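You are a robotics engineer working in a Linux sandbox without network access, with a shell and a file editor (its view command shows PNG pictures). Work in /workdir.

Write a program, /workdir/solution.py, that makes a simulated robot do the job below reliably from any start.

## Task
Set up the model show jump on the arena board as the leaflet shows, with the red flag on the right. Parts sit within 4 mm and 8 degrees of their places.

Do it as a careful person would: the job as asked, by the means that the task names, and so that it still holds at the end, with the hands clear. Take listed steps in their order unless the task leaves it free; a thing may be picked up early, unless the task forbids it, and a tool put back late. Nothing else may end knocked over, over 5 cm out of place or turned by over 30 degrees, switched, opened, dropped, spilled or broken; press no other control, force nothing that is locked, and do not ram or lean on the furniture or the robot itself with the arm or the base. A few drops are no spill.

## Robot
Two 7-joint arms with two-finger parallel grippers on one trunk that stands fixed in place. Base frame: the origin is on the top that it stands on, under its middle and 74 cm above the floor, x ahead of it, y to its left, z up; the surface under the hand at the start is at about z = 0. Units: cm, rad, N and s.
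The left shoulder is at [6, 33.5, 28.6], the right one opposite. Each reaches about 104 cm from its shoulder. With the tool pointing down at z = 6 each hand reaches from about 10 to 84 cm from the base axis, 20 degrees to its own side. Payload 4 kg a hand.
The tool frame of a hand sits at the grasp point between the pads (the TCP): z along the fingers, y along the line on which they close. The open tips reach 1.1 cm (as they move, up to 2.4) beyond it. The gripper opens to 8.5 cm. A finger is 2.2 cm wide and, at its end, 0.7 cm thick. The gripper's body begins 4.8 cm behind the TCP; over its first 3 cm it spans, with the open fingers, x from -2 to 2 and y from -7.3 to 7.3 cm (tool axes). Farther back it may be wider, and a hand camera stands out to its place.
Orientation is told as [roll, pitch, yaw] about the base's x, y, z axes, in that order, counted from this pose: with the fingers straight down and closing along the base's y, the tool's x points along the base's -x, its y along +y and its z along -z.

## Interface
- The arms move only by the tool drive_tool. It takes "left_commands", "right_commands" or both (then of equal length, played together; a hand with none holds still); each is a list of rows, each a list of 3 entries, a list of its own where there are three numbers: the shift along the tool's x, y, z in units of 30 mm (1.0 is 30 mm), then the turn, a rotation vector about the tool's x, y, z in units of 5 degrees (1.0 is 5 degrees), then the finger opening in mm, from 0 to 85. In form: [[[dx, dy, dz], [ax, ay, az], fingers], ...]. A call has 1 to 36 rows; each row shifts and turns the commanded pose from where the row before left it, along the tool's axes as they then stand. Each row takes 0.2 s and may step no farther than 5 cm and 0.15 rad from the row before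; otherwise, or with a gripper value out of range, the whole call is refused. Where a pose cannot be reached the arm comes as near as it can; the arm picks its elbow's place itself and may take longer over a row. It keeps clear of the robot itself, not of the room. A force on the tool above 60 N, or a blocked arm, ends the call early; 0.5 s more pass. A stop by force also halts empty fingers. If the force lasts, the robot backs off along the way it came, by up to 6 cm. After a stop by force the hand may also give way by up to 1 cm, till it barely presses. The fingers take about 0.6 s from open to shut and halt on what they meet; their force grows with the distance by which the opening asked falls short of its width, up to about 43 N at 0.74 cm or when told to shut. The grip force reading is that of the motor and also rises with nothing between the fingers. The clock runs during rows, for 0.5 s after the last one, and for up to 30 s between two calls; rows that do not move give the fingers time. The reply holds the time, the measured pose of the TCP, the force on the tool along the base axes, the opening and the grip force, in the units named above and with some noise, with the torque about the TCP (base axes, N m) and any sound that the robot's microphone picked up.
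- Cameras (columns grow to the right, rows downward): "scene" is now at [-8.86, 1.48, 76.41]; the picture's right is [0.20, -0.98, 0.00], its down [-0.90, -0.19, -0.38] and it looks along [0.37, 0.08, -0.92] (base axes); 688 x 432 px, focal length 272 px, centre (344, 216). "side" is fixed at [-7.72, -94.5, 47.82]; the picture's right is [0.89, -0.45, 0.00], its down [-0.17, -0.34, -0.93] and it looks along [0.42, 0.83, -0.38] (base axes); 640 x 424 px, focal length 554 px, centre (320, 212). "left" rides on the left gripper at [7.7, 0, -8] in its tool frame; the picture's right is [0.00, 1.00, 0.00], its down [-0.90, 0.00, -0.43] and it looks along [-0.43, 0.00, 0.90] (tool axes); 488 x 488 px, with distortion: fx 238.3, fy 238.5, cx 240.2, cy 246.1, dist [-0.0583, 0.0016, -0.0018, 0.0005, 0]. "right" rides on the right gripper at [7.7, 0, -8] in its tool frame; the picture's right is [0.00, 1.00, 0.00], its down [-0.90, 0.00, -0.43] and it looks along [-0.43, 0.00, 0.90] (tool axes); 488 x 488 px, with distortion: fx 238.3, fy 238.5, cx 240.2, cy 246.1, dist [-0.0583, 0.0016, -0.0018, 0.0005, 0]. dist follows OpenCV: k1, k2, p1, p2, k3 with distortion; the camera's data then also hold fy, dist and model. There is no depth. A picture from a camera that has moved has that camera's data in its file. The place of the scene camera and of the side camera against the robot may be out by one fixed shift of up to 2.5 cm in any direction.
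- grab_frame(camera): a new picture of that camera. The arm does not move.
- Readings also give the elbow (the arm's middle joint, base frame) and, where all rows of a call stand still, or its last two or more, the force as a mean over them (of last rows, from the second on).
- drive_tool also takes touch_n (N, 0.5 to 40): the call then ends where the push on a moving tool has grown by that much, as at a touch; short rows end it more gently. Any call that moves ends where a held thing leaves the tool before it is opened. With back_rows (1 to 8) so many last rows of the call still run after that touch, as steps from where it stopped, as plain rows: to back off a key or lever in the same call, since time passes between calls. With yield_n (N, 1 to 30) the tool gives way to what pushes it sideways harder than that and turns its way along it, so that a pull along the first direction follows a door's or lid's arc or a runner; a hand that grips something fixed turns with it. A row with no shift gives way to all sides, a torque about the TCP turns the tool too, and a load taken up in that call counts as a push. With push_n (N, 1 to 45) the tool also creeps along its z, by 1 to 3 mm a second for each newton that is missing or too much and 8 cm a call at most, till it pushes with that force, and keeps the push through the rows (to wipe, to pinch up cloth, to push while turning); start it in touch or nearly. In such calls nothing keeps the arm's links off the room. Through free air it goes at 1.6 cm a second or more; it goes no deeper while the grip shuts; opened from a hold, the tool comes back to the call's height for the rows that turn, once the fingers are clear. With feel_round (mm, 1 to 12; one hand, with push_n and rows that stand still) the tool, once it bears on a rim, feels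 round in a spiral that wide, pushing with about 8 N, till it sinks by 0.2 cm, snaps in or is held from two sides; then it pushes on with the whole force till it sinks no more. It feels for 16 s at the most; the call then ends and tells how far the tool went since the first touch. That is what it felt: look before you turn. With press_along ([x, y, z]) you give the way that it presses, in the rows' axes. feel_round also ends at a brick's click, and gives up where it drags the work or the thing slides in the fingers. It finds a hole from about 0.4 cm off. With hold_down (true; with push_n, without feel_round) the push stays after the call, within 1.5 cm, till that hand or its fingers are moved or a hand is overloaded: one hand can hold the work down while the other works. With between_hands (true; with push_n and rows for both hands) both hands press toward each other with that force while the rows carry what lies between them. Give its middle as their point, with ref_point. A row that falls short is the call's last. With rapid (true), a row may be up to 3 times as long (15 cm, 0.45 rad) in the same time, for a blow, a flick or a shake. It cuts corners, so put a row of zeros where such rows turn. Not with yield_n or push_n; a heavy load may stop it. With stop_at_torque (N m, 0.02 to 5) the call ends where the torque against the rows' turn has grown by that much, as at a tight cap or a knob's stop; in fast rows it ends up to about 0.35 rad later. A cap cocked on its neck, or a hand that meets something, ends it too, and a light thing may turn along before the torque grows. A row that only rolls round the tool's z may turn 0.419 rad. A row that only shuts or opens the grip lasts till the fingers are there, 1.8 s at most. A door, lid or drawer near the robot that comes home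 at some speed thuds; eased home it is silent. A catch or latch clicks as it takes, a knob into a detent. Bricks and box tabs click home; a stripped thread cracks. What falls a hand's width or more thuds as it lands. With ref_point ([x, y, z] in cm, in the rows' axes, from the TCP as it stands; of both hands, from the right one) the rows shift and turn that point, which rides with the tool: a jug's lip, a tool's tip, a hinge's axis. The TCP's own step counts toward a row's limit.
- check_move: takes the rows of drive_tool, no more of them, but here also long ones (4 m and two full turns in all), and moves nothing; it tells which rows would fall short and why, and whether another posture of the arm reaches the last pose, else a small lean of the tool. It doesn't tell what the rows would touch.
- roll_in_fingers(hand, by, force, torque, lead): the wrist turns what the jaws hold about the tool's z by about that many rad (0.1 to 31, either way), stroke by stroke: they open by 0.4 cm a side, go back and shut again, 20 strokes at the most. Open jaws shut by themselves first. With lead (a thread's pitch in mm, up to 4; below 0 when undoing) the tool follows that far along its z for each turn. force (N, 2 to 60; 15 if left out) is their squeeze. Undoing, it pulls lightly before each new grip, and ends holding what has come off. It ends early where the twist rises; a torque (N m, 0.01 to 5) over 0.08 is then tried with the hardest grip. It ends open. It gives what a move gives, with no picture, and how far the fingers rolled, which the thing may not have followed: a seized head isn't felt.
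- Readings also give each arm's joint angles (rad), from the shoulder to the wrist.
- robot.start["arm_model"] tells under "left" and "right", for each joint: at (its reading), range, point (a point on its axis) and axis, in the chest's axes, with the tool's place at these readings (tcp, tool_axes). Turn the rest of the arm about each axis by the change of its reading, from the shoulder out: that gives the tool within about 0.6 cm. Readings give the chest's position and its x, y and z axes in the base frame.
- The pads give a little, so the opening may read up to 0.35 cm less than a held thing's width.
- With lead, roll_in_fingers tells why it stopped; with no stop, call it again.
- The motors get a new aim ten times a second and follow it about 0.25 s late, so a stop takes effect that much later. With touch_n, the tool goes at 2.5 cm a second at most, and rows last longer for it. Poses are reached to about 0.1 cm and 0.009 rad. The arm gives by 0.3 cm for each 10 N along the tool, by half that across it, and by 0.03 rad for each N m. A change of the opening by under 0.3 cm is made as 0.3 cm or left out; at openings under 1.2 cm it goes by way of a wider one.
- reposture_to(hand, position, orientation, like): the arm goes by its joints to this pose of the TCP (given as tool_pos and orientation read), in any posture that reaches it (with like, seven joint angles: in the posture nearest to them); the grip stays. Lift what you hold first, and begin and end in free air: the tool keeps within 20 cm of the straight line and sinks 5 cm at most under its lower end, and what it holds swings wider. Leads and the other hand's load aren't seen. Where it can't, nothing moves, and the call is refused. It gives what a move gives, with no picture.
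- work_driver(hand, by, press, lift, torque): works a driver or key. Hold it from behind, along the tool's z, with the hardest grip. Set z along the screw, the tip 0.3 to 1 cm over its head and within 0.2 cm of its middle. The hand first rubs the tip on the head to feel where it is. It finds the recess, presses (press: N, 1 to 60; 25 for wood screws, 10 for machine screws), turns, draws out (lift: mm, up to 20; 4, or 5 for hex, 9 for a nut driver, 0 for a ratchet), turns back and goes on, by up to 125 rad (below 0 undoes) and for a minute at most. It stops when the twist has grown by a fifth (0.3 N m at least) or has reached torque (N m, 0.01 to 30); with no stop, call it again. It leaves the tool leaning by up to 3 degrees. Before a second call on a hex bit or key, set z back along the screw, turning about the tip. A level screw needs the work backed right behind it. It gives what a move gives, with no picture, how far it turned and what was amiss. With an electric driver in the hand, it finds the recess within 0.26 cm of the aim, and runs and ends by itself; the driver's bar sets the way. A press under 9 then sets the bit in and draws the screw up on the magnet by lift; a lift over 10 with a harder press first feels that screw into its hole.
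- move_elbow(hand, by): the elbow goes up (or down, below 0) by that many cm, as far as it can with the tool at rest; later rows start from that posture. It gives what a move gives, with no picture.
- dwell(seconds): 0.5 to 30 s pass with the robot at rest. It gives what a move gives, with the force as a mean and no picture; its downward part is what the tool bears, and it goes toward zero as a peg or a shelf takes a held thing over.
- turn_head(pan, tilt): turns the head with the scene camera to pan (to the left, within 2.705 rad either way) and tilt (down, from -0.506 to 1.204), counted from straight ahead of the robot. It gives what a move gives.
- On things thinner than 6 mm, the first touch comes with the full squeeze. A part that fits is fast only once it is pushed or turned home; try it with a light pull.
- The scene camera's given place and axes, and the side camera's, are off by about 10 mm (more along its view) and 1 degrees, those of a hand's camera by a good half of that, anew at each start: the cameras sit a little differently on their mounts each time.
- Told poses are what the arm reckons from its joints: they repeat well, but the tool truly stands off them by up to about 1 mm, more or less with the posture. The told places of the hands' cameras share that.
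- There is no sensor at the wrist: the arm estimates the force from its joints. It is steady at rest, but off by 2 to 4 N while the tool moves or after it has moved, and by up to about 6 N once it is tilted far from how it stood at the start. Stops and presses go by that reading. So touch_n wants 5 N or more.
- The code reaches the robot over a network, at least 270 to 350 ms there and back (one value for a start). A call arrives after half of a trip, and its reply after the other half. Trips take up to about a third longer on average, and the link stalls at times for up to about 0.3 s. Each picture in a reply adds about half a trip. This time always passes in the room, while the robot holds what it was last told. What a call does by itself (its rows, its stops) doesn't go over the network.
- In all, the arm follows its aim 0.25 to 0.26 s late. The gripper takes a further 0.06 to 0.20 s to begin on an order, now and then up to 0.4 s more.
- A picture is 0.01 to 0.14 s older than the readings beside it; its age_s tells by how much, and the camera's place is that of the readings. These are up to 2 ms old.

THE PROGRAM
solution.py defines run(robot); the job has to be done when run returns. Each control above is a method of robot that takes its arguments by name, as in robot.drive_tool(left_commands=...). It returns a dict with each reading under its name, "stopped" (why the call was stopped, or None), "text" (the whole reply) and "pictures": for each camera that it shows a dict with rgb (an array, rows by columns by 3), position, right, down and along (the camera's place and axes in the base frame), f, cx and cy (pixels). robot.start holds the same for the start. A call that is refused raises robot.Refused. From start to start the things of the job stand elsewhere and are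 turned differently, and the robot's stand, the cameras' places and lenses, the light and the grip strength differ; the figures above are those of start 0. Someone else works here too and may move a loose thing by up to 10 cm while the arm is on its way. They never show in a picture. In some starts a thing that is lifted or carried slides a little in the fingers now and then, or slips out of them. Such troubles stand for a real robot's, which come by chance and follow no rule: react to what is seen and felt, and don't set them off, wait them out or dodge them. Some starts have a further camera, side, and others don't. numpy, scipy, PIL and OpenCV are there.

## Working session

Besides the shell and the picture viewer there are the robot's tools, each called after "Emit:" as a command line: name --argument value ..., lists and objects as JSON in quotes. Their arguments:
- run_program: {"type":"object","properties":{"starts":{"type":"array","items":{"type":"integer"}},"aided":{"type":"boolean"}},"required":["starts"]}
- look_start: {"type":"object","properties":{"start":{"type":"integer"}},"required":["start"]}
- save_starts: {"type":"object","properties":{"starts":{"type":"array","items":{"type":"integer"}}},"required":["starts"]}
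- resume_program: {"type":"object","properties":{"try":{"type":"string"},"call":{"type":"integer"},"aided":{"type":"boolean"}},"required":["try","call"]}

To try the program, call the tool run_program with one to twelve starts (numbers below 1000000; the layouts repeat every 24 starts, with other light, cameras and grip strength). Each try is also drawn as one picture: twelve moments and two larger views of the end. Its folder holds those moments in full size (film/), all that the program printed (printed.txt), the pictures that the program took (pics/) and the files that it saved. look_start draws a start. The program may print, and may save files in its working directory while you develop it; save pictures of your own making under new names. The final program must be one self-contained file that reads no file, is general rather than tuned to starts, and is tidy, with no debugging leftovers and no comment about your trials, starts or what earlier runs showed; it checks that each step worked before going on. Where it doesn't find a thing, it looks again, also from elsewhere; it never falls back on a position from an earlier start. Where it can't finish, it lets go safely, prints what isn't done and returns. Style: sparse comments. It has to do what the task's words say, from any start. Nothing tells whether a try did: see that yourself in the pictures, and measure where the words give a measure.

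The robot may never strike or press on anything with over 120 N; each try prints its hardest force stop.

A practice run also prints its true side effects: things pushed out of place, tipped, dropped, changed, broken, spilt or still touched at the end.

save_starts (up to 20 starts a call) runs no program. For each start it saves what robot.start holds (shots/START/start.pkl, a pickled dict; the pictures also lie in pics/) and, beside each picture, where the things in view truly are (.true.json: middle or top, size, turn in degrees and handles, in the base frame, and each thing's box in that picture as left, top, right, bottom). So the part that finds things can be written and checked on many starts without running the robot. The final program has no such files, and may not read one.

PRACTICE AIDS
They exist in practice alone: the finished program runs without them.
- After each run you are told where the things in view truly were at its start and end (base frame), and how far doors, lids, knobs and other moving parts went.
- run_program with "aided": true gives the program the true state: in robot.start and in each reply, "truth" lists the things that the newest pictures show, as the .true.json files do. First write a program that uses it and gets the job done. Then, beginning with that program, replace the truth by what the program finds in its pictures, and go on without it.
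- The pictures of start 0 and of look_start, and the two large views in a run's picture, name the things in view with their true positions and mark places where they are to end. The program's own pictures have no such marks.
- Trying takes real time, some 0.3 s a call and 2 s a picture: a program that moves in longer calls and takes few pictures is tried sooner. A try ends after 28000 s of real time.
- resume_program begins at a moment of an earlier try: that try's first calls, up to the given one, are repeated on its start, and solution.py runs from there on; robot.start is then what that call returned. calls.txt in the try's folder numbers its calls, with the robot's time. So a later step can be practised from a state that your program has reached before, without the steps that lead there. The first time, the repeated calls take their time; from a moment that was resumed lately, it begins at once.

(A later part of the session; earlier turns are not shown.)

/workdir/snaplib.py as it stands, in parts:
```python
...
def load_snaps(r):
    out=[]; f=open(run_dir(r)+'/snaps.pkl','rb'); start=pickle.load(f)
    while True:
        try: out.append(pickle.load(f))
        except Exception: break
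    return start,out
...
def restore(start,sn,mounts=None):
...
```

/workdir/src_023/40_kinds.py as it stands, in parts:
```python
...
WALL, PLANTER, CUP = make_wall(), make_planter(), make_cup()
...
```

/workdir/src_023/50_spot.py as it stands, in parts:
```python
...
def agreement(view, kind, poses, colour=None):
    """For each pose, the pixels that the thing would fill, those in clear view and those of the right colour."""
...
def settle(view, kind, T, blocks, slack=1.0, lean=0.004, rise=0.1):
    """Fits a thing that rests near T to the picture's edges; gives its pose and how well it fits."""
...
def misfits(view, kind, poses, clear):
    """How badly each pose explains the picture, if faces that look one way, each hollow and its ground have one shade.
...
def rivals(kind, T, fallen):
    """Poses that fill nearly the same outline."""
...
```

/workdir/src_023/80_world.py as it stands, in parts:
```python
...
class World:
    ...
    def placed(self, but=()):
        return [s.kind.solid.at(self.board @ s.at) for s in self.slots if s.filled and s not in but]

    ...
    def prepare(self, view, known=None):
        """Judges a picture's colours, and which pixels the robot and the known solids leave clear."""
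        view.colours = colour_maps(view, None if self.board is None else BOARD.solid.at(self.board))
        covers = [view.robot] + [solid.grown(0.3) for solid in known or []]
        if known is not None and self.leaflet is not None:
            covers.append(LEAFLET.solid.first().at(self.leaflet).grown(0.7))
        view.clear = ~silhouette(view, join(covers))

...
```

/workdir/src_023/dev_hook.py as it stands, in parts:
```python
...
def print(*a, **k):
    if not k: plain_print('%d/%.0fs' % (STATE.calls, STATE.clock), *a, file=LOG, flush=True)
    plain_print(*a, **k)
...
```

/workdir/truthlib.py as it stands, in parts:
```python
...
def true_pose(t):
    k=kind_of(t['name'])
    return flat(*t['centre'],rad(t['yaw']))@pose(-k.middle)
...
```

```bash
cd /workdir && cat src/50_spot.py
```

```text
# ---------------------------------------------------------------- spotting things by colour and shape

def ramp(x, low, high):
    return np.clip((x - low) / (high - low), 0, 1)


def colour_maps(view, board=None):
    """How well each pixel fits each of COLOURS, judged against the bench's wood."""
    log = np.log(cv2.GaussianBlur(view.rgb, (0, 0), 0.6) + 4)
    u, v, light = log[..., 0] - log[..., 1], log[..., 2] - log[..., 1], log[..., 1]
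    wood = (u > 0.08) & (u < 0.42) & (v < -0.2) & (light > 4)
    if not wood.any():
        return np.zeros(wood.shape + (len(COLOURS),), np.float32)
    bench = wood if board is None else wood & ~silhouette(view, board)
    bench = bench if bench.sum() > 2000 else wood
    bench = bench & (v - u < np.percentile((v - u)[bench], 15) + 0.35)
    u, v = u - np.median(u[bench]), v - np.median(v[bench])
    near = [cv2.blur(cv2.blur(a.astype(np.float32), (61, 61)), (61, 61)) for a in (light * wood, wood)]
    light = light - (near[0] + 0.02 * np.median(light[wood])) / (near[1] + 0.02)
    grey = v - u
    red = ramp(u + 0.3 * v, 0.09, 0.19) * ramp(u, -0.02, 0.08)
    green = ramp(-u - v, 0.06, 0.2) * ramp(-u, 0.08, 0.18) * ramp(-light, 0, 0.2)
    blue = ramp(grey - 0.3 * light, 0.58, 0.76) * ramp(v, 0.3, 0.45)
    pale = ramp(grey + 0.25 * np.maximum(light, 0), 0.22, 0.36)
    white = pale * ramp(light, -0.5, -0.2)
    black = ramp(0.4 * ramp(grey, 0.1, 0.4) - light, 0.5, 0.8) * (1 - red) * (1 - green) * (1 - ramp(grey, 0.6, 0.8))
    wood = (1 - red) * (1 - green) * (1 - pale) * (1 - black)
    board = ramp(-cv2.GaussianBlur(u + 0.25 * v, (0, 0), 1.2), 0.015, 0.04)
    return np.dstack([red, green, blue, white, black, wood * board, wood * (1 - board), wood, 1 - wood]).astype('f')


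def silhouette(view, solid):
    mask = np.zeros(view.size[::-1], np.uint8)
    lines = place(inv(view.T), box_lines(solid)).reshape(-1, 12, 2, 3)
    t = np.linspace(0, 1, 12)[:, None, None, None]
    points = (lines[:, :, 0] * (1 - t) + lines[:, :, 1] * t).transpose(1, 0, 2, 3).reshape(len(lines), -1, 3)
    for p, uv in zip(points, view.pixels(points)):
        if (p[:, 2] > 0.5).sum() > 2:
            cv2.fillConvexPoly(mask, cv2.convexHull(np.rint(uv[p[:, 2] > 0.5]).astype(np.int32)), 1)
    return mask > 0


def agreement(view, kind, poses, colour=None):
    """For each pose, the pixels that the thing would fill, those in clear view and those of the right colour."""
    chosen = slice(None) if colour is None else kind.colours == colour
    M = (inv(view.T) @ np.reshape(poses, (-1, 4, 4))).astype('f')
    turn = M[:, :3, :3].transpose(0, 2, 1)
    p = kind.points[chosen] @ turn + M[:, None, :3, 3]
    facing = -(kind.areas[chosen] @ turn * p).sum(2)
    grazing = 0.15 * np.linalg.norm(kind.areas[chosen], axis=1) * p[..., 2]
    area = facing * (facing > grazing) * view.f[0] ** 2 / np.maximum(p[..., 2], 3) ** 3
    uv = view.pixels(p)
    u, v = np.rint(np.clip(uv, 0, view.size - 1)).astype(int).transpose(2, 0, 1)
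    clear = area * (view.inside(uv) & view.clear[v, u] & (p[..., 2] > 3))
    return area.sum(1), clear.sum(1), (clear * view.colours[v, u, kind.colours[chosen]]).sum(1)


def colour_share(view, kind, T, blocks):
    """The share of a thing's unhidden surface that has its colours; with little surface it nears a doubtful 0.22."""
    points = place(T, kind.points + 0.03 * unit(kind.areas))
    uv = view.project(points)
    area = np.maximum((unit(view.eye - points) * (kind.areas @ T[:3, :3].T)).sum(1), 0)
    area *= view.inside(uv) & ~blocks.hides(view.eye, points)
    u, v = np.rint(np.clip(uv, 0, view.size - 1)).astype(int).T
    return (area @ view.colours[v, u, kind.colours] + 0.22 * 3) / (area.sum() + 3)


def merit(view, kind, poses):
    batches = [agreement(view, kind, poses[i:i + 1500]) for i in range(0, len(poses), 1500)]
    whole, clear, right = np.concatenate(batches, 1)
    return right - 0.45 * clear


def turned(poses, centres, moves):
    """Each pose after each level move (dx, dy, turn about its centre)."""
    R = turns(Z, moves[:, 2])
    T = np.tile(np.eye(4), (len(poses), len(moves), 1, 1))
    T[..., :3, :3] = R @ poses[:, None, :3, :3]
    T[..., :3, 3] = np.einsum('mij,nj->nmi', R, poses[:, :3, 3] - centres) + centres[:, None] + moves * [1, 1, 0]
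    return T


def best_unlike(kind, poses, merits, count, by):
    chosen = []
    for T in poses[np.argsort(-merits)[:300]]:
        if len(chosen) < count and all(unlike(kind, T, other, by) for other in chosen):
            chosen.append(T)
    return np.array(chosen)


def climb(view, kind, poses, keep, steps):
    """Slides and turns the best few unlike poses until their colours fit best."""
    poses = best_unlike(kind, poses, merit(view, kind, poses), keep, 1.5 * steps[0])
    moves = np.array(list(itertools.product((0, -1, 1), repeat=3))) * [1, 1, 1.3 / max(kind.radius, 4)]
    for step in steps:
        tried = turned(poses, poses[:, :3, :3] @ kind.middle + poses[:, :3, 3], moves * step)
        merits = merit(view, kind, tried.reshape(-1, 4, 4)).reshape(len(poses), -1)
        poses = tried[np.arange(len(poses)), merits.argmax(1)]
    return poses, merits.max(1)


def unlike(kind, A, B, by):
    """Whether two poses put some corner of the thing farther apart than by."""
    corners = place(A, kind.corners)
    return all(np.abs(corners - place(B @ S, kind.corners)).max() > by for S in kind.alike)


def settle(view, kind, T, blocks, slack=1.0, lean=0.004, rise=0.1):
    """Fits a thing that rests near T to the picture's edges; gives its pose and how well it fits."""
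    middle = place(T, kind.middle)
    scale = view.f[0] / np.linalg.norm(middle - view.eye)

    def moved(x):
        return pose(middle) @ nudge(x) @ pose(-middle) @ T

    sigma = [slack, slack, rise + 10 * lean, lean, lean, 1.5 * slack / max(kind.radius, 4)]
    reaches = np.maximum(np.array([0.7, 0.45, 0.3, 0.15, 0, 0]) * min(slack * scale, 14), [2.5, 2.5, 2, 2, 1.5, 1.5])
    fit = fit_edges([(view, kind.shape, blocks)], lambda x: [inv(view.T) @ moved(x)], sigma, reaches)
    return moved(fit.x), fit.score[0]


def misfits(view, kind, poses, clear):
    """How badly each pose explains the picture, if faces that look one way, each hollow and its ground have one shade.

    Where a pose puts flowers, any shades will do, at a fixed cost.
    """
    uv = view.project(np.vstack([place(T, kind.corners) for T in poses]))
    low, high = np.clip(uv.min(0) - 4, 0, view.size - 9), np.clip(uv.max(0) + 4, 8, view.size - 1)
    step = max(np.sqrt((high - low).prod()) / (56 if kind.radius < 4 else 90), 0.4)
    grid = np.stack(np.meshgrid(*(np.arange(a, b, step) for a, b in zip(low, high))), -1)
    ways, faces = view.rays(grid), []
    for T in poses:
        rays = place(inv(T), view.eye), ways @ T[:3, :3]
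        hit, points, normals = (kind.solid if kind is PLANTER else kind.shape.solid).cast(*rays)
        face = hit * (1 + np.abs(normals).argmax(1) + 3 * kind.colour_of(points))
        for i, hollow in enumerate(kind.hollows):
            face[hollow.holds(points)] = -1 - 2 * i
            face[hollow.cast(*rays)[0] & ~hit] = -2 - 2 * i
        faces.append(face.reshape(grid.shape[:2]))
    used = cv2.dilate(np.any(faces, 0).astype(np.uint8), np.ones((2 * int(2.5 / step) + 1,) * 2)) > 0
    used &= view.sample(clear.astype('f'), grid) > 0.99
    if used.sum() < 40:
        return np.zeros(len(poses))
    shades, errors = np.log(view.sample(view.tone, grid)[used] + 10), []
    for face in faces:
        A = np.column_stack([cv2.GaussianBlur((face == i).astype('f'), (0, 0), 0.9 / step)[used] for i in np.union1d(face, [0])])
        A = np.column_stack([A, A[:, :1] * (grid[used] - low) / (high - low)])
        rest = shades - A @ np.linalg.lstsq(A, shades, rcond=1e-3)[0]
        error = np.sqrt((rest ** 2).sum(1) + 0.001)
        errors.append(np.where(face[used] > 3 * COLOURS.index('other'), 0.25, error).mean())
    return np.log(errors) * min(np.sqrt(used.sum() / 900) * step, 1.5)


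def differs(A, B):
    return angle(A, B) > 0.8 or apart(A, B) > 3.5


def lead_of(kind, poses, costs):
    """By how much the cheapest pose beats those that really differ from it."""
    best = poses[costs.argmin()]
    others = [cost for cost, T in zip(costs, poses) if all(differs(T, best @ S) for S in kind.alike)]
    return min(min(others, default=np.inf) - costs.min(), 1.0)


def best_fit(view, kind, poses, blocks, slack, fallen, known=None):
    """The best of some rough poses and their rivals once settled, its edges' fit, and its lead over the rivals.

    The lead that a known thing has from earlier pictures counts for the poses that agree with it.
    """
    def costs():
        earlier = [known.lead * differs(T, known.T) if known else 0 for T, _ in fits]
        sunk = [max(-0.25 - view.slop - lowest(kind.solid.at(T)), 0) for T, _ in fits]
        return misfits(view, kind, [T for T, _ in fits], view.clear) + earlier + sunk

    lean = 0.03 if fallen and (known is None or known.rough) else 0.004
    fits = [settle(view, kind, T, blocks, slack, lean) for T in poses]
    fits += [settle(view, kind, T, blocks, 0.3, lean) for T in rivals(kind, fits[costs().argmin()][0], fallen)]
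    cost = costs()
    T, edges = fits[cost.argmin()]
    return T, edges, lead_of(kind, [T for T, _ in fits], cost)


def looks_right(view, kind, T, shown, edges=0.0):
    """Whether that share of the thing is in clear view with its colours in place; well-fitting edges excuse shade."""
    (whole,), (clear,), (right,) = agreement(view, kind, T)
    needed = np.interp(edges, (0.55, 0.8), (0.66, 0.28))
    if clear < max(shown * whole, 25) or right < needed * clear:
        return False
    parts = [agreement(view, kind, T, colour) for colour in set(kind.colours)]
    return all(good[0] > min(needed, 0.4) * seen[0] - 3 - 0.01 * clear for _, seen, good in parts)


def level_poses(xs, ys, yaws):
    moves = np.array(list(itertools.product(xs, ys, yaws)), float)
    return turned(np.eye(4)[None], np.zeros((1, 3)), moves)[0]


def bench_grid(step, reach=90):
    span = np.arange(-reach, reach + 1, step)
    grid = np.array(list(itertools.product(span, span, [0.0])))
    return grid[(np.linalg.norm(grid, axis=1) < reach) & (grid[:, 0] > -30)]


def colour_at(view, points, colour):
    """A colour's fit at points; 0 where they are out of clear view."""
    p = place(inv(view.T), points)
    uv = view.pixels(p)
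    u, v = np.moveaxis(np.rint(np.clip(uv, 0, view.size - 1)).astype(int), -1, 0)
    clear = view.inside(uv) & view.clear[v, u] & (p[..., 2] > 3)
    return clear if colour is None else clear * view.colours[v, u, COLOURS.index(colour)]


def find_board(view, blocks, rise=0.1, near=None):
    """The board, anywhere or near a pose; rise is the doubt about the camera's height."""
    grid = bench_grid(2.5, 70)
    grid = grid[colour_at(view, grid + BOARD_TOP * Z, 'board') > 0.3]
    if near is not None:
        grid = grid[np.linalg.norm(grid - near[:3, 3], axis=1) < 13]
    poses = [] if near is None else [near]
    if len(grid):
        tried = np.concatenate([pose(p) @ level_poses([0], [0], rad(np.arange(0, 180, 10))) for p in grid])
        tried, merits = climb(view, BOARD, tried, 3, (1.5, 1.5, 0.8, 0.5))
        poses += list(tried[merits > 0.7 * merits.max()])
    fits = [settle(view, BOARD, T @ S, blocks, 1.5, 0.004 + 0.008 * rise, rise) for T in poses for S in QUARTERS[::2]]
    T, score = max(fits, key=lambda fit: fit[1], default=(None, 0))
    return T if score > 0.5 else None


def fit_mount(views, boards, known=None):
    """How a camera sits off its told pose, and the board's pose, from the board as each view shows it."""
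    start = flat(*boards[-1][:2, 3], 0, heading(boards[-1])) if known is None else known
    sigma = np.array([1.0] * 3 + [0.015] * 3 + ([2, 2, 0.03, 0.05] if known is None else [1e-3] * 4))
    corners = BOARD.corners[1::2]

    def poses(x):
        return [inv(view.told @ nudge(x)) @ start @ flat(*x[6:]) for view in views]

    def miss(x):
        off = [place(M, corners) - place(inv(view.T) @ T, corners) for M, view, T in zip(poses(x), views, boards)]
        return np.append(np.ravel(off) / 0.1, x / sigma)

    x = least_squares(miss, np.zeros(10), loss='soft_l1', x_scale=sigma).x
    sights = [(view, BOARD.shape, view.robot) for view in views]
    fit = fit_edges(sights, lambda more: poses(x + more), sigma, [4, 3, 2, 2, 1.5])
    x = x + fit.x
    for view in views:
        view.T = view.told @ nudge(x)
    board = start @ flat(*x[6:])
    return nudge(x), flat(*board[:2, 3], 0, heading(board))


def border_counts(view, poses, outer, inner, beyond=()):
    """For each pose, how many pairs of points have wood at the outer and none at the inner or beyond."""
    counts = []
    for batch in np.array_split(poses, len(poses) // 3000 + 1):
        a, b, *more = (p @ batch[:, :3, :3].transpose(0, 2, 1) + batch[:, None, :3, 3] for p in (outer, inner, *beyond))
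        strays = sum(colour_at(view, p, 'wood') for p in [b] + more)
        counts.append((colour_at(view, a, 'wood') * colour_at(view, b, 'other') - strays).sum(1))
    return np.concatenate(counts)


def find_house(view, near=None):
    """The house wall runs along the bench's far edge."""
    poses = level_poses([0], np.arange(30, 110, 1.0), [0])
    poses = np.concatenate([flat(0, 0, 0, rad(turn)) @ poses for turn in range(-170, -9)])
    if near is not None:
        poses = poses[np.linalg.norm(poses[:, :3, 3] - near[:3, 3], axis=1) < 8]
    line = np.outer(np.arange(-110, 111, 2.5), X)
    counts = border_counts(view, poses, line - 1.5 * Y, line + 1.5 * Y, [line + 6 * Y, line + 12 * Y])
    return poses[counts.argmax()] if counts.max() > 6 else None


def find_leaflet(view, house, blocks, near=None):
    poses = house @ level_poses(np.arange(-80, 80, 1.5), np.arange(-42, -13, 1.5), rad(np.arange(-30, 31, 3)))
    if near is not None:
        poses = poses[np.linalg.norm(poses[:, :3, 3] - near[:3, 3], axis=1) < 10]
    up = LEAFLET.solid.R[0, :, 1]
    foot = np.outer(np.arange(-20, 21, 2.5), X)
    sides = [(s * 21.15 * X + t * up, s * 1.5 * X) for s in (1, -1) for t in np.arange(1, 14, 1.5)]
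    outer = np.vstack([foot - 2 * Y] + [p + out for p, out in sides])
    inner = np.vstack([foot + 1.2 * up] + [p - out for p, out in sides])
    counts = border_counts(view, poses, outer, inner)
    rough = [settle(view, LEAFLET, T, blocks, 2.5)[0] for T in best_unlike(LEAFLET, poses, counts, 6, 3)]
    fits = [settle(view, LEAFLET, T, blocks, 1.0) for T in rough]
    T, score = max(fits, key=lambda fit: fit[1] + 0.2 * (fit is fits[0]))
    return T if counts.max() > 8 and score > 0.45 else None


def spot_parts(view, kinds, levels, allowed, blocks, fallen=()):
    """Parts that account for coloured patches in clear view, as (kind, pose, lead), the largest first."""
    found = []
    for colour in sorted({colour for kind in kinds for colour, _ in kind.marks}):
        mask = (view.colours[..., COLOURS.index(colour)] > 0.5) & view.clear
        _, _, stats, centres = cv2.connectedComponentsWithStats(mask.astype(np.uint8))
        for area, centre in zip(stats[1:, cv2.CC_STAT_AREA], centres[1:]):
            ground = view.on_level(centre, 2.0)[0]
            size = area * (np.linalg.norm(ground - view.eye) / view.f[0]) ** 2
            if area < 4 or not 0.25 < size < 400 or not allowed(ground):
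                continue
            for kind in kinds:
                poses = patch_poses(view, kind, colour, centre, levels(ground), kind in fallen)
                if not len(poses):
                    continue
                whole = agreement(view, kind, poses, COLOURS.index(colour))[0]
                poses = poses[(area < 1.8 * whole + 10) & (area > 0.03 * whole)]
                if len(poses):
                    keep = 10 if kind in fallen else 4
                    poses, merits = climb(view, kind, poses, keep, (1.4, 1.4, 0.7, 0.7, 0.35))
                    if kind in fallen and kind.radius > 4:
                        poses = np.concatenate([poses, propped(kind, poses[merits.argmax()], view.eye)])
                        poses, merits = climb(view, kind, poses, 6, (0.7, 0.7, 0.35))
                    if looks_right(view, kind, poses[merits.argmax()], 0.4, 0.7):
                        found.append((merits.max(), kind, poses[merits > 0.7 * merits.max()]))
    parts = []
    for _, kind, poses in sorted(found, key=lambda f: -f[0]):
        shown, room = (0.8, 0.6) if kind.radius < 4 and kind not in fallen else (0.45, 0.25)
        poses = [T for T in poses if looks_right(view, kind, T, shown, 0.7)]
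        if poses:
            T, edges, lead = best_fit(view, kind, poses, blocks, 0.7, kind in fallen)
            free, busy = clutter(view, kind, T)
            sharp = edges > 0.72 and agreement(view, kind, T)[1][0] > 300
            distinct = sharp or (busy < 0.7 if kind.radius > 4 else free > room and busy < 0.16)
            if edges > 0.4 and distinct and looks_right(view, kind, T, shown, edges):
                parts.append((kind, T, lead))
                view.clear &= ~silhouette(view, kind.solid.at(T).grown(0.25))
    return parts


def clutter(view, kind, T):
    """The share of a ring round a thing that is in clear view, and the share of that which isn't bare wood."""
    solid = kind.solid.at(T)
    ring = silhouette(view, solid.grown(1.3)) & ~silhouette(view, solid.grown(0.5))
    clear = ring & view.clear
    return clear.sum() / max(ring.sum(), 1), view.colours[clear, COLOURS.index('other')].sum() / max(clear.sum(), 1)


def rivals(kind, T, fallen):
    """Poses that fill nearly the same outline."""
    if kind in POLE.values():
        return [T @ pose(x * X) for x in (-7, 7)]
    if kind in STANDARD.values() and T[2, 2] > 0.9:
        return [T @ flat(0, 0, 0, turn) for turn in rad([30, -30])]
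    pivot = pose(kind.middle * np.eye(3)[kind.long])
    pivot[2, 3] = kind.shape.solid.corners()[..., 2].max() / 2
    poses = [T]
    for R in Rotation.create_group('O').as_matrix():
        F = T @ pivot @ pose(R=R) @ inv(pivot)
        rests = any(rest[2] @ F[2, :3] > 0.9 for rest in (kind.rests if fallen else UPRIGHT))
        if abs(R[kind.long, kind.long]) > 0.9 and rests and all(angle(F, other @ S) > 0.1 for other in poses for S in kind.alike):
            poses.append(shifted(F, (lowest(kind.solid.at(T)) - lowest(kind.solid.at(F))) * Z))
    return poses[1:]


def patch_poses(view, kind, colour, pixel, levels, fallen):
    """Poses that would put one of a kind's marks at a pixel."""
    poses = [np.zeros((0, 4, 4))]
    yaws = np.arange(0, 2 * np.pi, min(0.39, 1.4 / kind.radius))
    for mark in (np.array(at, float) for c, at in kind.marks if c == colour):
        for R, level in itertools.product(kind.rests if fallen else UPRIGHT,
                                          levels + kind.levels if fallen else kind.levels or levels):
            T = kind.resting(R, level)
            at = place(T, mark)
            T = shifted(T, view.on_level(pixel, at[2])[0] - at)
            poses.append(turned(T[None], place(T, mark)[None], np.outer(yaws, Z))[0])
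    return np.concatenate(poses)
```

```bash
cd /workdir && export OMP_NUM_THREADS=1 && python sm.py 043_start1405 | cut -c1-220 | tail -32;  grep -v "PIC\|observe" runs/043_start1405/log.txt | awk -F/ '$1>=84 && $1<=118' | cut -c1-200
```

```text
== 043_start1405
42/119s wall r w2.2 t24> 1.2 looks10 g0.87 g0.88 g0.82 g0.65/226 [0.05 0.05] | low 0.75 
60/163s planter r w6.0 t12> 1.1 g0.83 g0.81 g0.78/247 [0.53 0.03] [0.55 0.04] FEEL [0.01 0.24] | low 0.61 
83/213s planter r w6.0 t12> 1.3 g0.75 g0.79 g0.70/241 !89/227s| heard: thud | stopped in row 10 (right hand): the held thing left the tool; the commanded pose is now the measured one | low 1.00 
    89/227s Trying again: the planter slipped out of the fingers.
      98/254s ('planter', '[ 18.89 -68.11   1.11] y168.4 t90.0', 'up -0.00', [0.88, 0.87, 0.92], 'lead 1.00') (1.0s)
100/270s planter r w6.0 t12>STAGE 9.4 g0.74 g0.74 g0.73/118 !115/316s 0.6] TOUCH heard: thud | stopped (right hand): the held thing left the tool; the commanded pose is now the measured one | low 1.00 
    115/316s Trying again: the planter slipped out of the fingers.
 !433/1176sreposture_to REFUSED it found no way there; nothing moved SLOT('right planter', False | low 1.00 
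    514/1413s Stopping: a planter wasn't found.
    516/1425s Not done: the right planter, the right short standard, the left short standard, the right tall standard, the left tall standard, the cup on the right 
    516/1425s sim 1425 s, real 1780 s, 128 pictures
84/215s     drive r <module>>take 3 [  5.   -64.63  11.21] y-125.8 t12.4 err [-0.02 -0.04 -0.1 ] 0.49 w 7.49 F [0.3, 0.0, 0.8] q [-1.7  0.4  0.   2.  -0.1  0.8 -0.4]  
85/220s     drive r take>move 19 [  6.08 -63.12   2.85] y-125.8 t12.1 err [ 0.03  0.04 -0.14] 0.44 w 7.49 F [1.0, -0.2, 0.4] q [-1.7  0.6 -0.   2.2 -0.2  0.5 -0.3]  
86/222s     drive r take>set_fingers 3 [  6.15 -63.17   2.92] y-125.8 t12.0 err [ 0.09 -0.02 -0.03] 0.20 w 6.0 F [0.6, -0.5, 1.4] q [-1.7  0.6 -0.   2.2 -0.2  0.5 -0.3]  
87/222s grip fit 0.75 moved [-0.07  0.02 -0.07] [-0.   0.1  0. ]
87/222s grip fit 0.79 moved [-0.07 -0.01 -0.07] [-0.   0.1  0. ]
87/222s grip fit 0.70 moved [-0.07  0.   -0.07] [0.  0.1 0. ]
87/222s likeness 241 (0.0s)
88/224s     drive r <module>>take 8 [  5.61 -63.86   8.79] y-125.8 t12.0 err [ 0.01 -0.03 -0.06] 0.14 w 6.0 F [0.2, -0.7, -0.2] q [-1.7  0.5  0.   2.1 -0.2  0.7 -0.4]  
89/227s     drive r bring>travel 25 [ 22.48 -54.84  11.72] y-76.8 t11.5 err [ -4.51 -26.63   4.08] 86.64 w 4.88 F [-1.1, 0.3, -0.4] q [-1.2  0.4 -0.3  2.2  0.   0.8 -0.4] TOUCH right joints allow a tu
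89/227s Trying again: the planter slipped out of the fingers.
90/231s     drive r look_from>travel 14 [ 28.7  -56.85  23.96] y-16.4 t0.1 err [ 0.09  0.02 -0.04] 0.14 w 8.48 F [1.6, 0.7, -0.1] q [-1.2  0.2 -0.4  1.9  0.1  1.1  0.4]  
92/240s     drive r look_from>travel 4 [ 26.08 -68.4   23.98] y-14.1 t0.2 err [-0.05 -0.07 -0.02] 0.17 w 8.51 F [1.3, 0.9, -0.3] q [-1.3  0.3 -0.4  1.7  0.1  1.1  0.7]  
94/244s     drive r look_from>travel 14 [ 20.96 -59.65  23.98] y75.8 t0.1 err [ 0.02  0.01 -0.02] 0.14 w 8.51 F [0.4, -0.5, -0.2] q [-1.7  0.1 -0.7  2.   0.1  1.1  2.3]  
96/253s     drive r look_from>travel 36 [ 12.77 -64.67  23.98] y-179.9 t0.4 err [-0.   -0.03  0.01] 0.32 w 8.48 F [1.1, 0.6, -1.0] q [-1.5  0.1 -0.1  2.   0.   1.1 -1.8]  
97/254s     drive r look_from>travel 3 [ 12.26 -64.85  24.  ] y165.9 t0.0 err [-0.02  0.    0.  ] 0.02 w 8.48 F [1.3, -0.2, 0.1] q [-1.4  0.1 -0.1  2.   0.   1.1 -2. ]  
98/254s triangulate ('planter', '[ 18.89 -68.11   1.11] y168.4 t90.0', 'up -0.00', [0.88, 0.87, 0.92], 'lead 1.00') (1.0s)
98/254s choose ('planter', '[ 18.89 -68.11   1.11] y168.4 t90.0', 'right', 'w', 6.0, '[ 19.09 -67.11   2.46] y-101.6 t12.0', 'STAGE', 'cost 10.2') (10.4s)
99/270s     drive r approach>travel 15 [ 18.78 -68.84  10.81] y-101.3 t12.0 err [0.04 0.   0.03] 0.36 w 7.49 F [-0.9, 0.5, -0.1] q [-1.6  0.6 -0.4  1.8  0.2  0.9 -0.6]  
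100/270s choose ('planter', '[ 18.82 -68.07   1.11] y168.4 t90.0', 'right', 'w', 6.0, '[ 19.02 -67.08   2.46] y-101.6 t12.0', 'STAGE', 'cost 9.4') (11.5s)
101/284s     drive r <module>>take 3 [ 18.68 -68.83  10.8 ] y-101.4 t11.9 err [ 0.01 -0.02  0.02] 0.21 w 7.49 F [-0.3, 0.5, -0.1] q [-1.6  0.6 -0.4  1.8  0.2  0.9 -0.6]  
102/289s     drive r take>move 19 [ 18.99 -67.04   2.37] y-101.4 t12.0 err [-0.03  0.04 -0.09] 0.17 w 7.49 F [0.9, 0.1, 0.2] q [-1.5  0.8 -0.4  1.9  0.2  0.7 -0.7]  
103/291s     drive r take>set_fingers 3 [ 18.98 -67.06   2.41] y-101.4 t12.0 err [-0.03  0.01 -0.03] 0.16 w 6.0 F [1.0, 0.2, 0.4] q [-1.5  0.7 -0.4  1.9  0.2  0.7 -0.7]  
104/291s grip fit 0.74 moved [-0.1   0.02 -0.  ] [-0.   0.1  0. ]
104/291s grip fit 0.74 moved [-0.1  -0.08  0.  ] [-0.   0.1  0. ]
104/291s grip fit 0.73 moved [-0.1   0.12 -0.  ] [-0.   0.1  0. ]
104/291s likeness 118 (0.0s)
105/294s     drive r <module>>take 8 [ 18.78 -67.89   8.36] y-101.4 t12.0 err [-0.06 -0.01  0.02] 0.11 w 6.0 F [0.8, -1.0, 0.1] q [-1.6  0.6 -0.4  1.9  0.2  0.9 -0.7]  
106/297s     drive r bring>travel 9 [ 18.89 -67.89  35.39] y-101.3 t12.0 err [ 0.07 -0.01 -0.  ] 0.19 w 6.0 F [0.4, 0.6, -1.5] q [-1.6  0.3 -0.5  1.4  0.   1.6 -0.6]  
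107/298s     repos r travel>reposture 0 [ 21.09 -65.76  34.81] y-95.7 t12.9 err [ 0.02 -0.01  0.  ] 0.27 w 6.0 F [-0.2, 0.1, -1.1] q [-1.5  0.3 -0.5  1.4  0.1  1.7 -0.6]  
108/301s     repos r travel>reposture 0 [ 28.63 -52.34  33.31] y-61.5 t25.5 err [-0.05 -0.03  0.  ] 0.29 w 6.0 F [1.7, 2.4, 1.1] q [-0.7  0.3 -0.2  1.6  0.2  1.7 -0.6]  
109/304s     repos r travel>reposture 0 [ 29.55 -41.29  34.67] y-28.2 t40.7 err [-0.01 -0.02 -0.02] 0.09 w 6.0 F [-0.5, 1.7, 1.2] q [ 0.1  0.2  0.   1.7  0.4  1.8 -0.5]  
110/306s     repos r travel>reposture 0 [ 29.77 -38.86  34.16] y-21.0 t38.0 err [ 0.   -0.03 -0.01] 0.37 w 6.0 F [0.6, 1.2, 0.1] q [ 0.2  0.2  0.   1.7  0.3  1.8 -0.5]  
111/308s     repos r travel>reposture 0 [ 26.28 -24.77  31.25] y24.2 t22.6 err [0.01 0.07 0.02] 0.41 w 6.0 F [0.4, -0.2, -0.2] q [ 0.7  0.  -0.   1.9  0.2  1.6 -0.3]  
112/310s     repos r travel>reposture 0 [ 15.85 -15.26  28.9 ] y65.6 t6.7 err [-0.02 -0.05 -0.07] 0.08 w 6.0 F [0.5, 0.2, -0.6] q [ 1.3 -0.2  0.1  2.1  0.1  1.3 -0.1]  
113/312s     repos r travel>reposture 0 [  2.18 -13.16  27.61] y103.6 t9.1 err [-0.06  0.   -0.03] 0.12 w 6.0 F [-0.4, 1.6, 0.1] q [ 1.8 -0.3  0.1  2.2 -0.1  1.1  0.2]  
114/314s     repos r travel>reposture 0 [ -1.32 -12.9   23.92] y140.8 t6.3 err [-0.01  0.03 -0.05] 0.09 w 6.0 F [1.1, -0.7, -0.6] q [ 1.7 -0.1 -0.3  2.2  0.1  1.1  0.4]  
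115/316s     repos r travel>reposture 0 [ -5.58 -13.67  20.96] y173.0 t11.9 err [1.05 0.35 0.57] 6.88 w 4.88 F [-0.2, -0.6, -1.4] q [ 1.8  0.1 -0.5  2.2  0.2  1.1  0.6] TOUCH heard: thud | stopped (ri
115/316s Trying again: the planter slipped out of the fingers.
116/324s     drive r look_from>travel 35 [ 17.06 -16.71  27.1 ] y-5.5 t20.3 err [ 0.05  0.04 -0.02] 0.56 w 8.48 F [2.1, 0.9, 1.3] q [ 0.9 -0.   0.2  2.1 -0.2  1.4 -0.6]  
118/330s     drive r look_from>travel 5 [10.97 -5.34 27.11] y20.9 t19.7 err [-0.1   0.03 -0.01] 0.32 w 8.48 F [0.5, 1.1, 1.1] q [ 1.2  0.2  0.1  1.9 -0.2  1.4 -0.7]  
```

```bash
cd /workdir && python - <<'E'
import cv2,glob,numpy as np
ims=[]
for r in ('043_start1405','043_start1401'):
    a=cv2.imread('runs/%s/pics/000_scene.png'%r); 
    fs=sorted(glob.glob('runs/%s/film/*'%r)); print(fs[-3:])
    b=cv2.imread(fs[-1]); b=cv2.resize(b,(int(b.shape[1]*432/b.shape[0]),432))
    row=np.zeros((432,1500,3),np.uint8); h=np.hstack([a,b])[:,:1500]; row[:,:h.shape[1]]=h; ims.append(row)
cv2.imwrite('v/a.png',np.vstack(ims))
E
```

```text
['runs/043_start1405/film/09_1033s.png', 'runs/043_start1405/film/10_1278s.png', 'runs/043_start1405/film/11_1425s.png']
['runs/043_start1401/film/09_686s.png', 'runs/043_start1401/film/10_973s.png', 'runs/043_start1401/film/11_1029s.png']
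```

View /workdir/v/a.png

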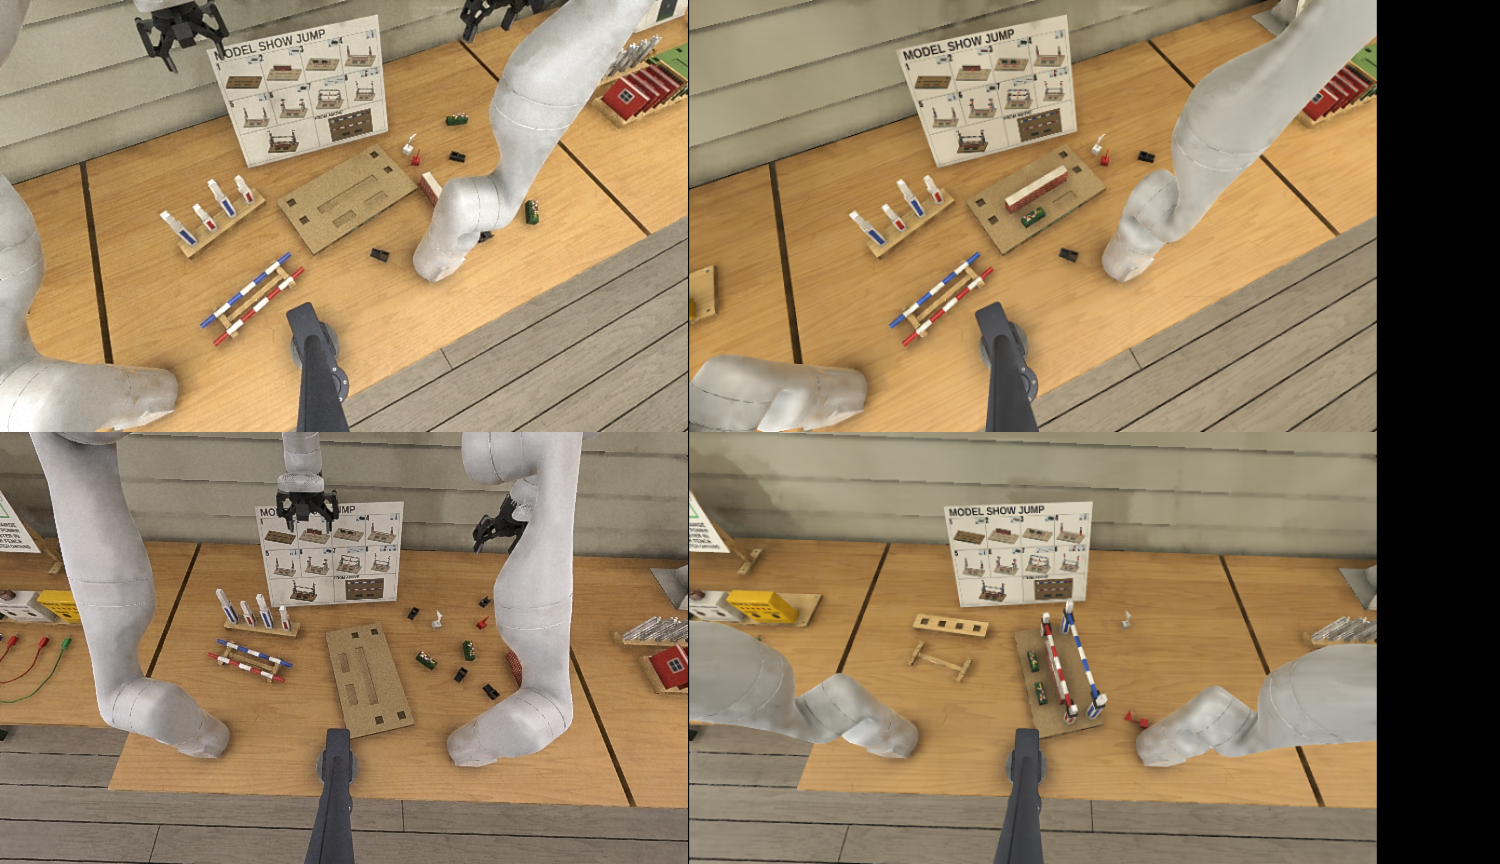

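```bash
cd /workdir && cat truthlib.py | head -50; cat c2.py; ls -d runs/* | wc -l; ls runs/*/snaps.pkl | wc -l; du -sh runs
```

```text
from devlib import *
from scipy.optimize import least_squares
def kind_of(n):
    return {'arena board':BOARD,'short standard':STANDARD['short'],'tall standard':STANDARD['tall'],'jump cup':CUP,'red striped pole':POLE['short'],'blue striped pole':POLE['tall'],'brick wall':WALL,'flower planter':PLANTER,'white flag':FLAG[-1],'red flag':FLAG[1]}.get(n)
def true_pose(t):
    k=kind_of(t['name'])
    return flat(*t['centre'],rad(t['yaw']))@pose(-k.middle)
def robot_solids(st,kin,cam):
    out=[TRUNK]
    for h in HANDS:
        T=tool_of(st,h); w=st[h+'_grip_width']
        out+=[kin[h].base]
        out+=[(finger_solid(w)+PALM).at(T)] if h==cam else [hand_solid(w).at(T),kin[h].links(np.array(st[h+'_joint angles']))]
    return join(out)
def kin_of(d):
    chest=pose(d['chest position'],np.array(d['chest axes']).T)
    return {h:Kinematics(d['arm_model'][h],chest) for h in HANDS}
def load_start(s):
    d=pickle.load(open(f'/workdir/shots/{s}/start.pkl','rb')); tr={}
    for c in ('scene','left','right','side'):
        f=glob.glob(f'/workdir/shots/{s}/pics/*{c}*.true.json')
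        j=json.load(open(f[0])); tr[c]=j if isinstance(j,list) else j.get('things',j)
    return d,tr
from snaplib import *
H=CUP.hollows
def leads(v,T0,fallen):
    T,e=settle(v,CUP,T0,v.robot,0.5)
    fits=[(T,e)]+[settle(v,CUP,F,v.robot,0.3) for F in rivals(CUP,T,fallen)]
    out=[]
    for h in ((),H):
        CUP.hollows=h; c=misfits(v,CUP,[f[0] for f in fits],v.clear); out.append(c[1:].min()-c[0])
    return out,e
res=[]
for run in sys.argv[1:]:
    start,S=load_snaps(run)
    for i,sn in enumerate(S):
        if sn['cam']=='scene' or sn['where'][-1] not in('approach','look_from') or sn['call']<45: continue
        ts=[t for t in sn['truth'] or [] if t['name']=='jump cup' and t['tilt']==0 and t['centre'][2]<1]
        if not ts: continue
        job,arm,v=restore(start,sn); job.world.prepare(v,job.world.placed())
        for t in ts:
            T0=true_pose(t); d=np.linalg.norm(v.eye-T0[:3,3]); (wh,),(cl,),_=agreement(v,CUP,T0)
            if cl<0.9*wh or d>(24 if i%3 else 40): continue
            a,e=leads(v,T0,False); b,e=leads(v,T0,True); res.append([d,*a,*b])
res=np.array(res)
for name,m in (('near',res[:,0]<24),('far',res[:,0]>=24)):
    print(name,m.sum()); print(np.percentile(res[m,1:],[0,5,25,50],axis=0).round(2))
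133
114
11G	runs
```

```bash
cd /workdir && export OMP_NUM_THREADS=1 && cat > c5.py <<'E'
from snaplib import *
res=[]
for run in sys.argv[2:]:
    try: start,S=load_snaps(run)
    except Exception: continue
    n=0
    for i,sn in enumerate(S):
        if sn['cam']=='scene' or sn['call']<45 or sn['where'][-1] not in('approach','look_from','study','put_down'): continue
        ts=[t for t in sn['truth'] or [] if t['name']=='jump cup' and (t['tilt']<3 or t['tilt']>177) and t['centre'][2]<1]
        if not ts: continue
        job=None
        for t in ts:
            over=t['tilt']>90
            if not over and (sn['where'][-1] not in ('approach','study') or n>5): continue
            if job is None: job,arm,v=restore(start,sn); job.world.prepare(v,job.world.placed())
            T0=true_pose(t); d=np.linalg.norm(v.eye-T0[:3,3]); (wh,),(cl,),_=agreement(v,CUP,T0)
            if cl<0.6*wh or d>(36 if over else 24): continue
            n+=not over
            T,e=settle(v,CUP,T0,v.robot,0.5)
            fits=[(T,e)]+[settle(v,CUP,F,v.robot,0.3) for F in rivals(CUP,T0,True)]
            c=misfits(v,CUP,[f[0] for f in fits],v.clear)
            res.append(dict(run=run,i=i,over=over,d=d,where=sn['where'][-1],up=[f[0][2,2] for f in fits],c=c,e=[f[1] for f in fits]))
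pickle.dump(res,open(sys.argv[1],'wb')); print(len(res),sum(r['over'] for r in res))
E
(timeout 550 python c5.py /tmp/c5a.pkl runs/02[2-7]_* runs/043_* runs/038_* > /tmp/c5a.log 2>&1 &
timeout 550 python c5.py /tmp/c5b.pkl runs/03[1-7]_* runs/028_* > /tmp/c5b.log 2>&1; wait); cat /tmp/c5a.log /tmp/c5b.log
```

```text
285 89
292 10
```

```bash
cd /workdir && cat > c6.py <<'E'
import pickle,numpy as np
R=pickle.load(open('/tmp/c5a.pkl','rb'))+pickle.load(open('/tmp/c5b.pkl','rb'))
for name,sel in (('upright approach',lambda r:not r['over'] and r['where']=='approach'),('upright study',lambda r:not r['over'] and r['where']=='study'),('over near',lambda r:r['over'] and r['d']<24 and r['where']!='study'),('over far',lambda r:r['over'] and r['d']>=24),('over study',lambda r:r['over'] and r['where']=='study')):
    print(name,sum(map(sel,R)))
    for wm,we in ((1,0),(1,0.5),(1,1),(1,2),(0,1)):
        L=[]
        for r in filter(sel,R):
            up=np.array(r['up']); c=wm*np.array(r['c'])-we*np.array(r['e'])
            good=up<-0.9 if r['over'] else up>0.9
            L.append(c[~good].min()-c[good].min())
        if L: print('  ',wm,we,np.percentile(L,[0,2,10,25,50]).round(2),'wrong',(np.array(L)<0).sum())
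for r in R:
    if '1404' in r['run'] and r['i']>=96: print(r['i'],r['where'],np.round(r['up'],1),np.round(r['c'],2),np.round(r['e'],2))
E
python c6.py
```

```text
upright approach 288
   1 0 [-0.38  0.03  0.11  0.19  0.33] wrong 3
   1 0.5 [-0.48  0.02  0.1   0.2   0.35] wrong 2
   1 1 [-0.57  0.02  0.11  0.19  0.37] wrong 4
   1 2 [-0.74 -0.05  0.11  0.2   0.39] wrong 8
   0 1 [-0.18 -0.07 -0.03 -0.01  0.03] wrong 88
upright study 190
   1 0 [-0.5   0.01  0.24  0.41  0.54] wrong 3
   1 0.5 [-0.43 -0.02  0.26  0.46  0.58] wrong 5
   1 1 [-0.35 -0.09  0.31  0.47  0.63] wrong 8
   1 2 [-0.37 -0.24  0.31  0.51  0.72] wrong 9
   0 1 [-0.21 -0.14 -0.04  0.03  0.09] wrong 36
over near 20
   1 0 [-0.07 -0.06 -0.02  0.02  0.06] wrong 5
   1 0.5 [0.05 0.06 0.1  0.13 0.17] wrong 0
   1 1 [0.16 0.16 0.2  0.24 0.28] wrong 0
   1 2 [0.33 0.33 0.39 0.45 0.5 ] wrong 0
   0 1 [0.13 0.15 0.18 0.2  0.22] wrong 0
over far 66
   1 0 [-0.06 -0.06 -0.02 -0.    0.04] wrong 20
   1 0.5 [-0.01 -0.01  0.03  0.06  0.12] wrong 3
   1 1 [0.01 0.04 0.1  0.12 0.18] wrong 0
   1 2 [0.01 0.11 0.17 0.24 0.3 ] wrong 0
   0 1 [0.01 0.02 0.09 0.11 0.14] wrong 0
over study 15
   1 0 [-0.68 -0.53 -0.15  0.05  0.15] wrong 3
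   1 0.5 [-0.61 -0.5  -0.17  0.14  0.22] wrong 3
   1 1 [-0.54 -0.47 -0.19  0.21  0.32] wrong 3
   1 2 [-0.41 -0.41 -0.24  0.33  0.52] wrong 2
   0 1 [0.01 0.02 0.05 0.11 0.2 ] wrong 0
96 put_down [ 1. -1. -1.  1. -0.  0.  0. -0.] [-2.03 -2.13 -1.11 -1.44 -1.03 -1.01 -0.94 -0.86] [0.64 0.92 0.39 0.3  0.39 0.41 0.37 0.33]
97 approach [ 1. -1. -1.  1.  0.  0. -0. -0.] [-2.27 -2.26 -1.19 -1.29 -0.68 -1.01 -0.82 -0.79] [0.66 0.88 0.46 0.32 0.49 0.46 0.55 0.51]
98 study [ 1. -1. -1.  1. -0.  0.  0.  0.] [-1.42 -1.28 -0.92 -0.94 -0.4  -0.67 -0.49 -0.54] [0.48 0.35 0.5  0.39 0.38 0.48 0.34 0.31]
```

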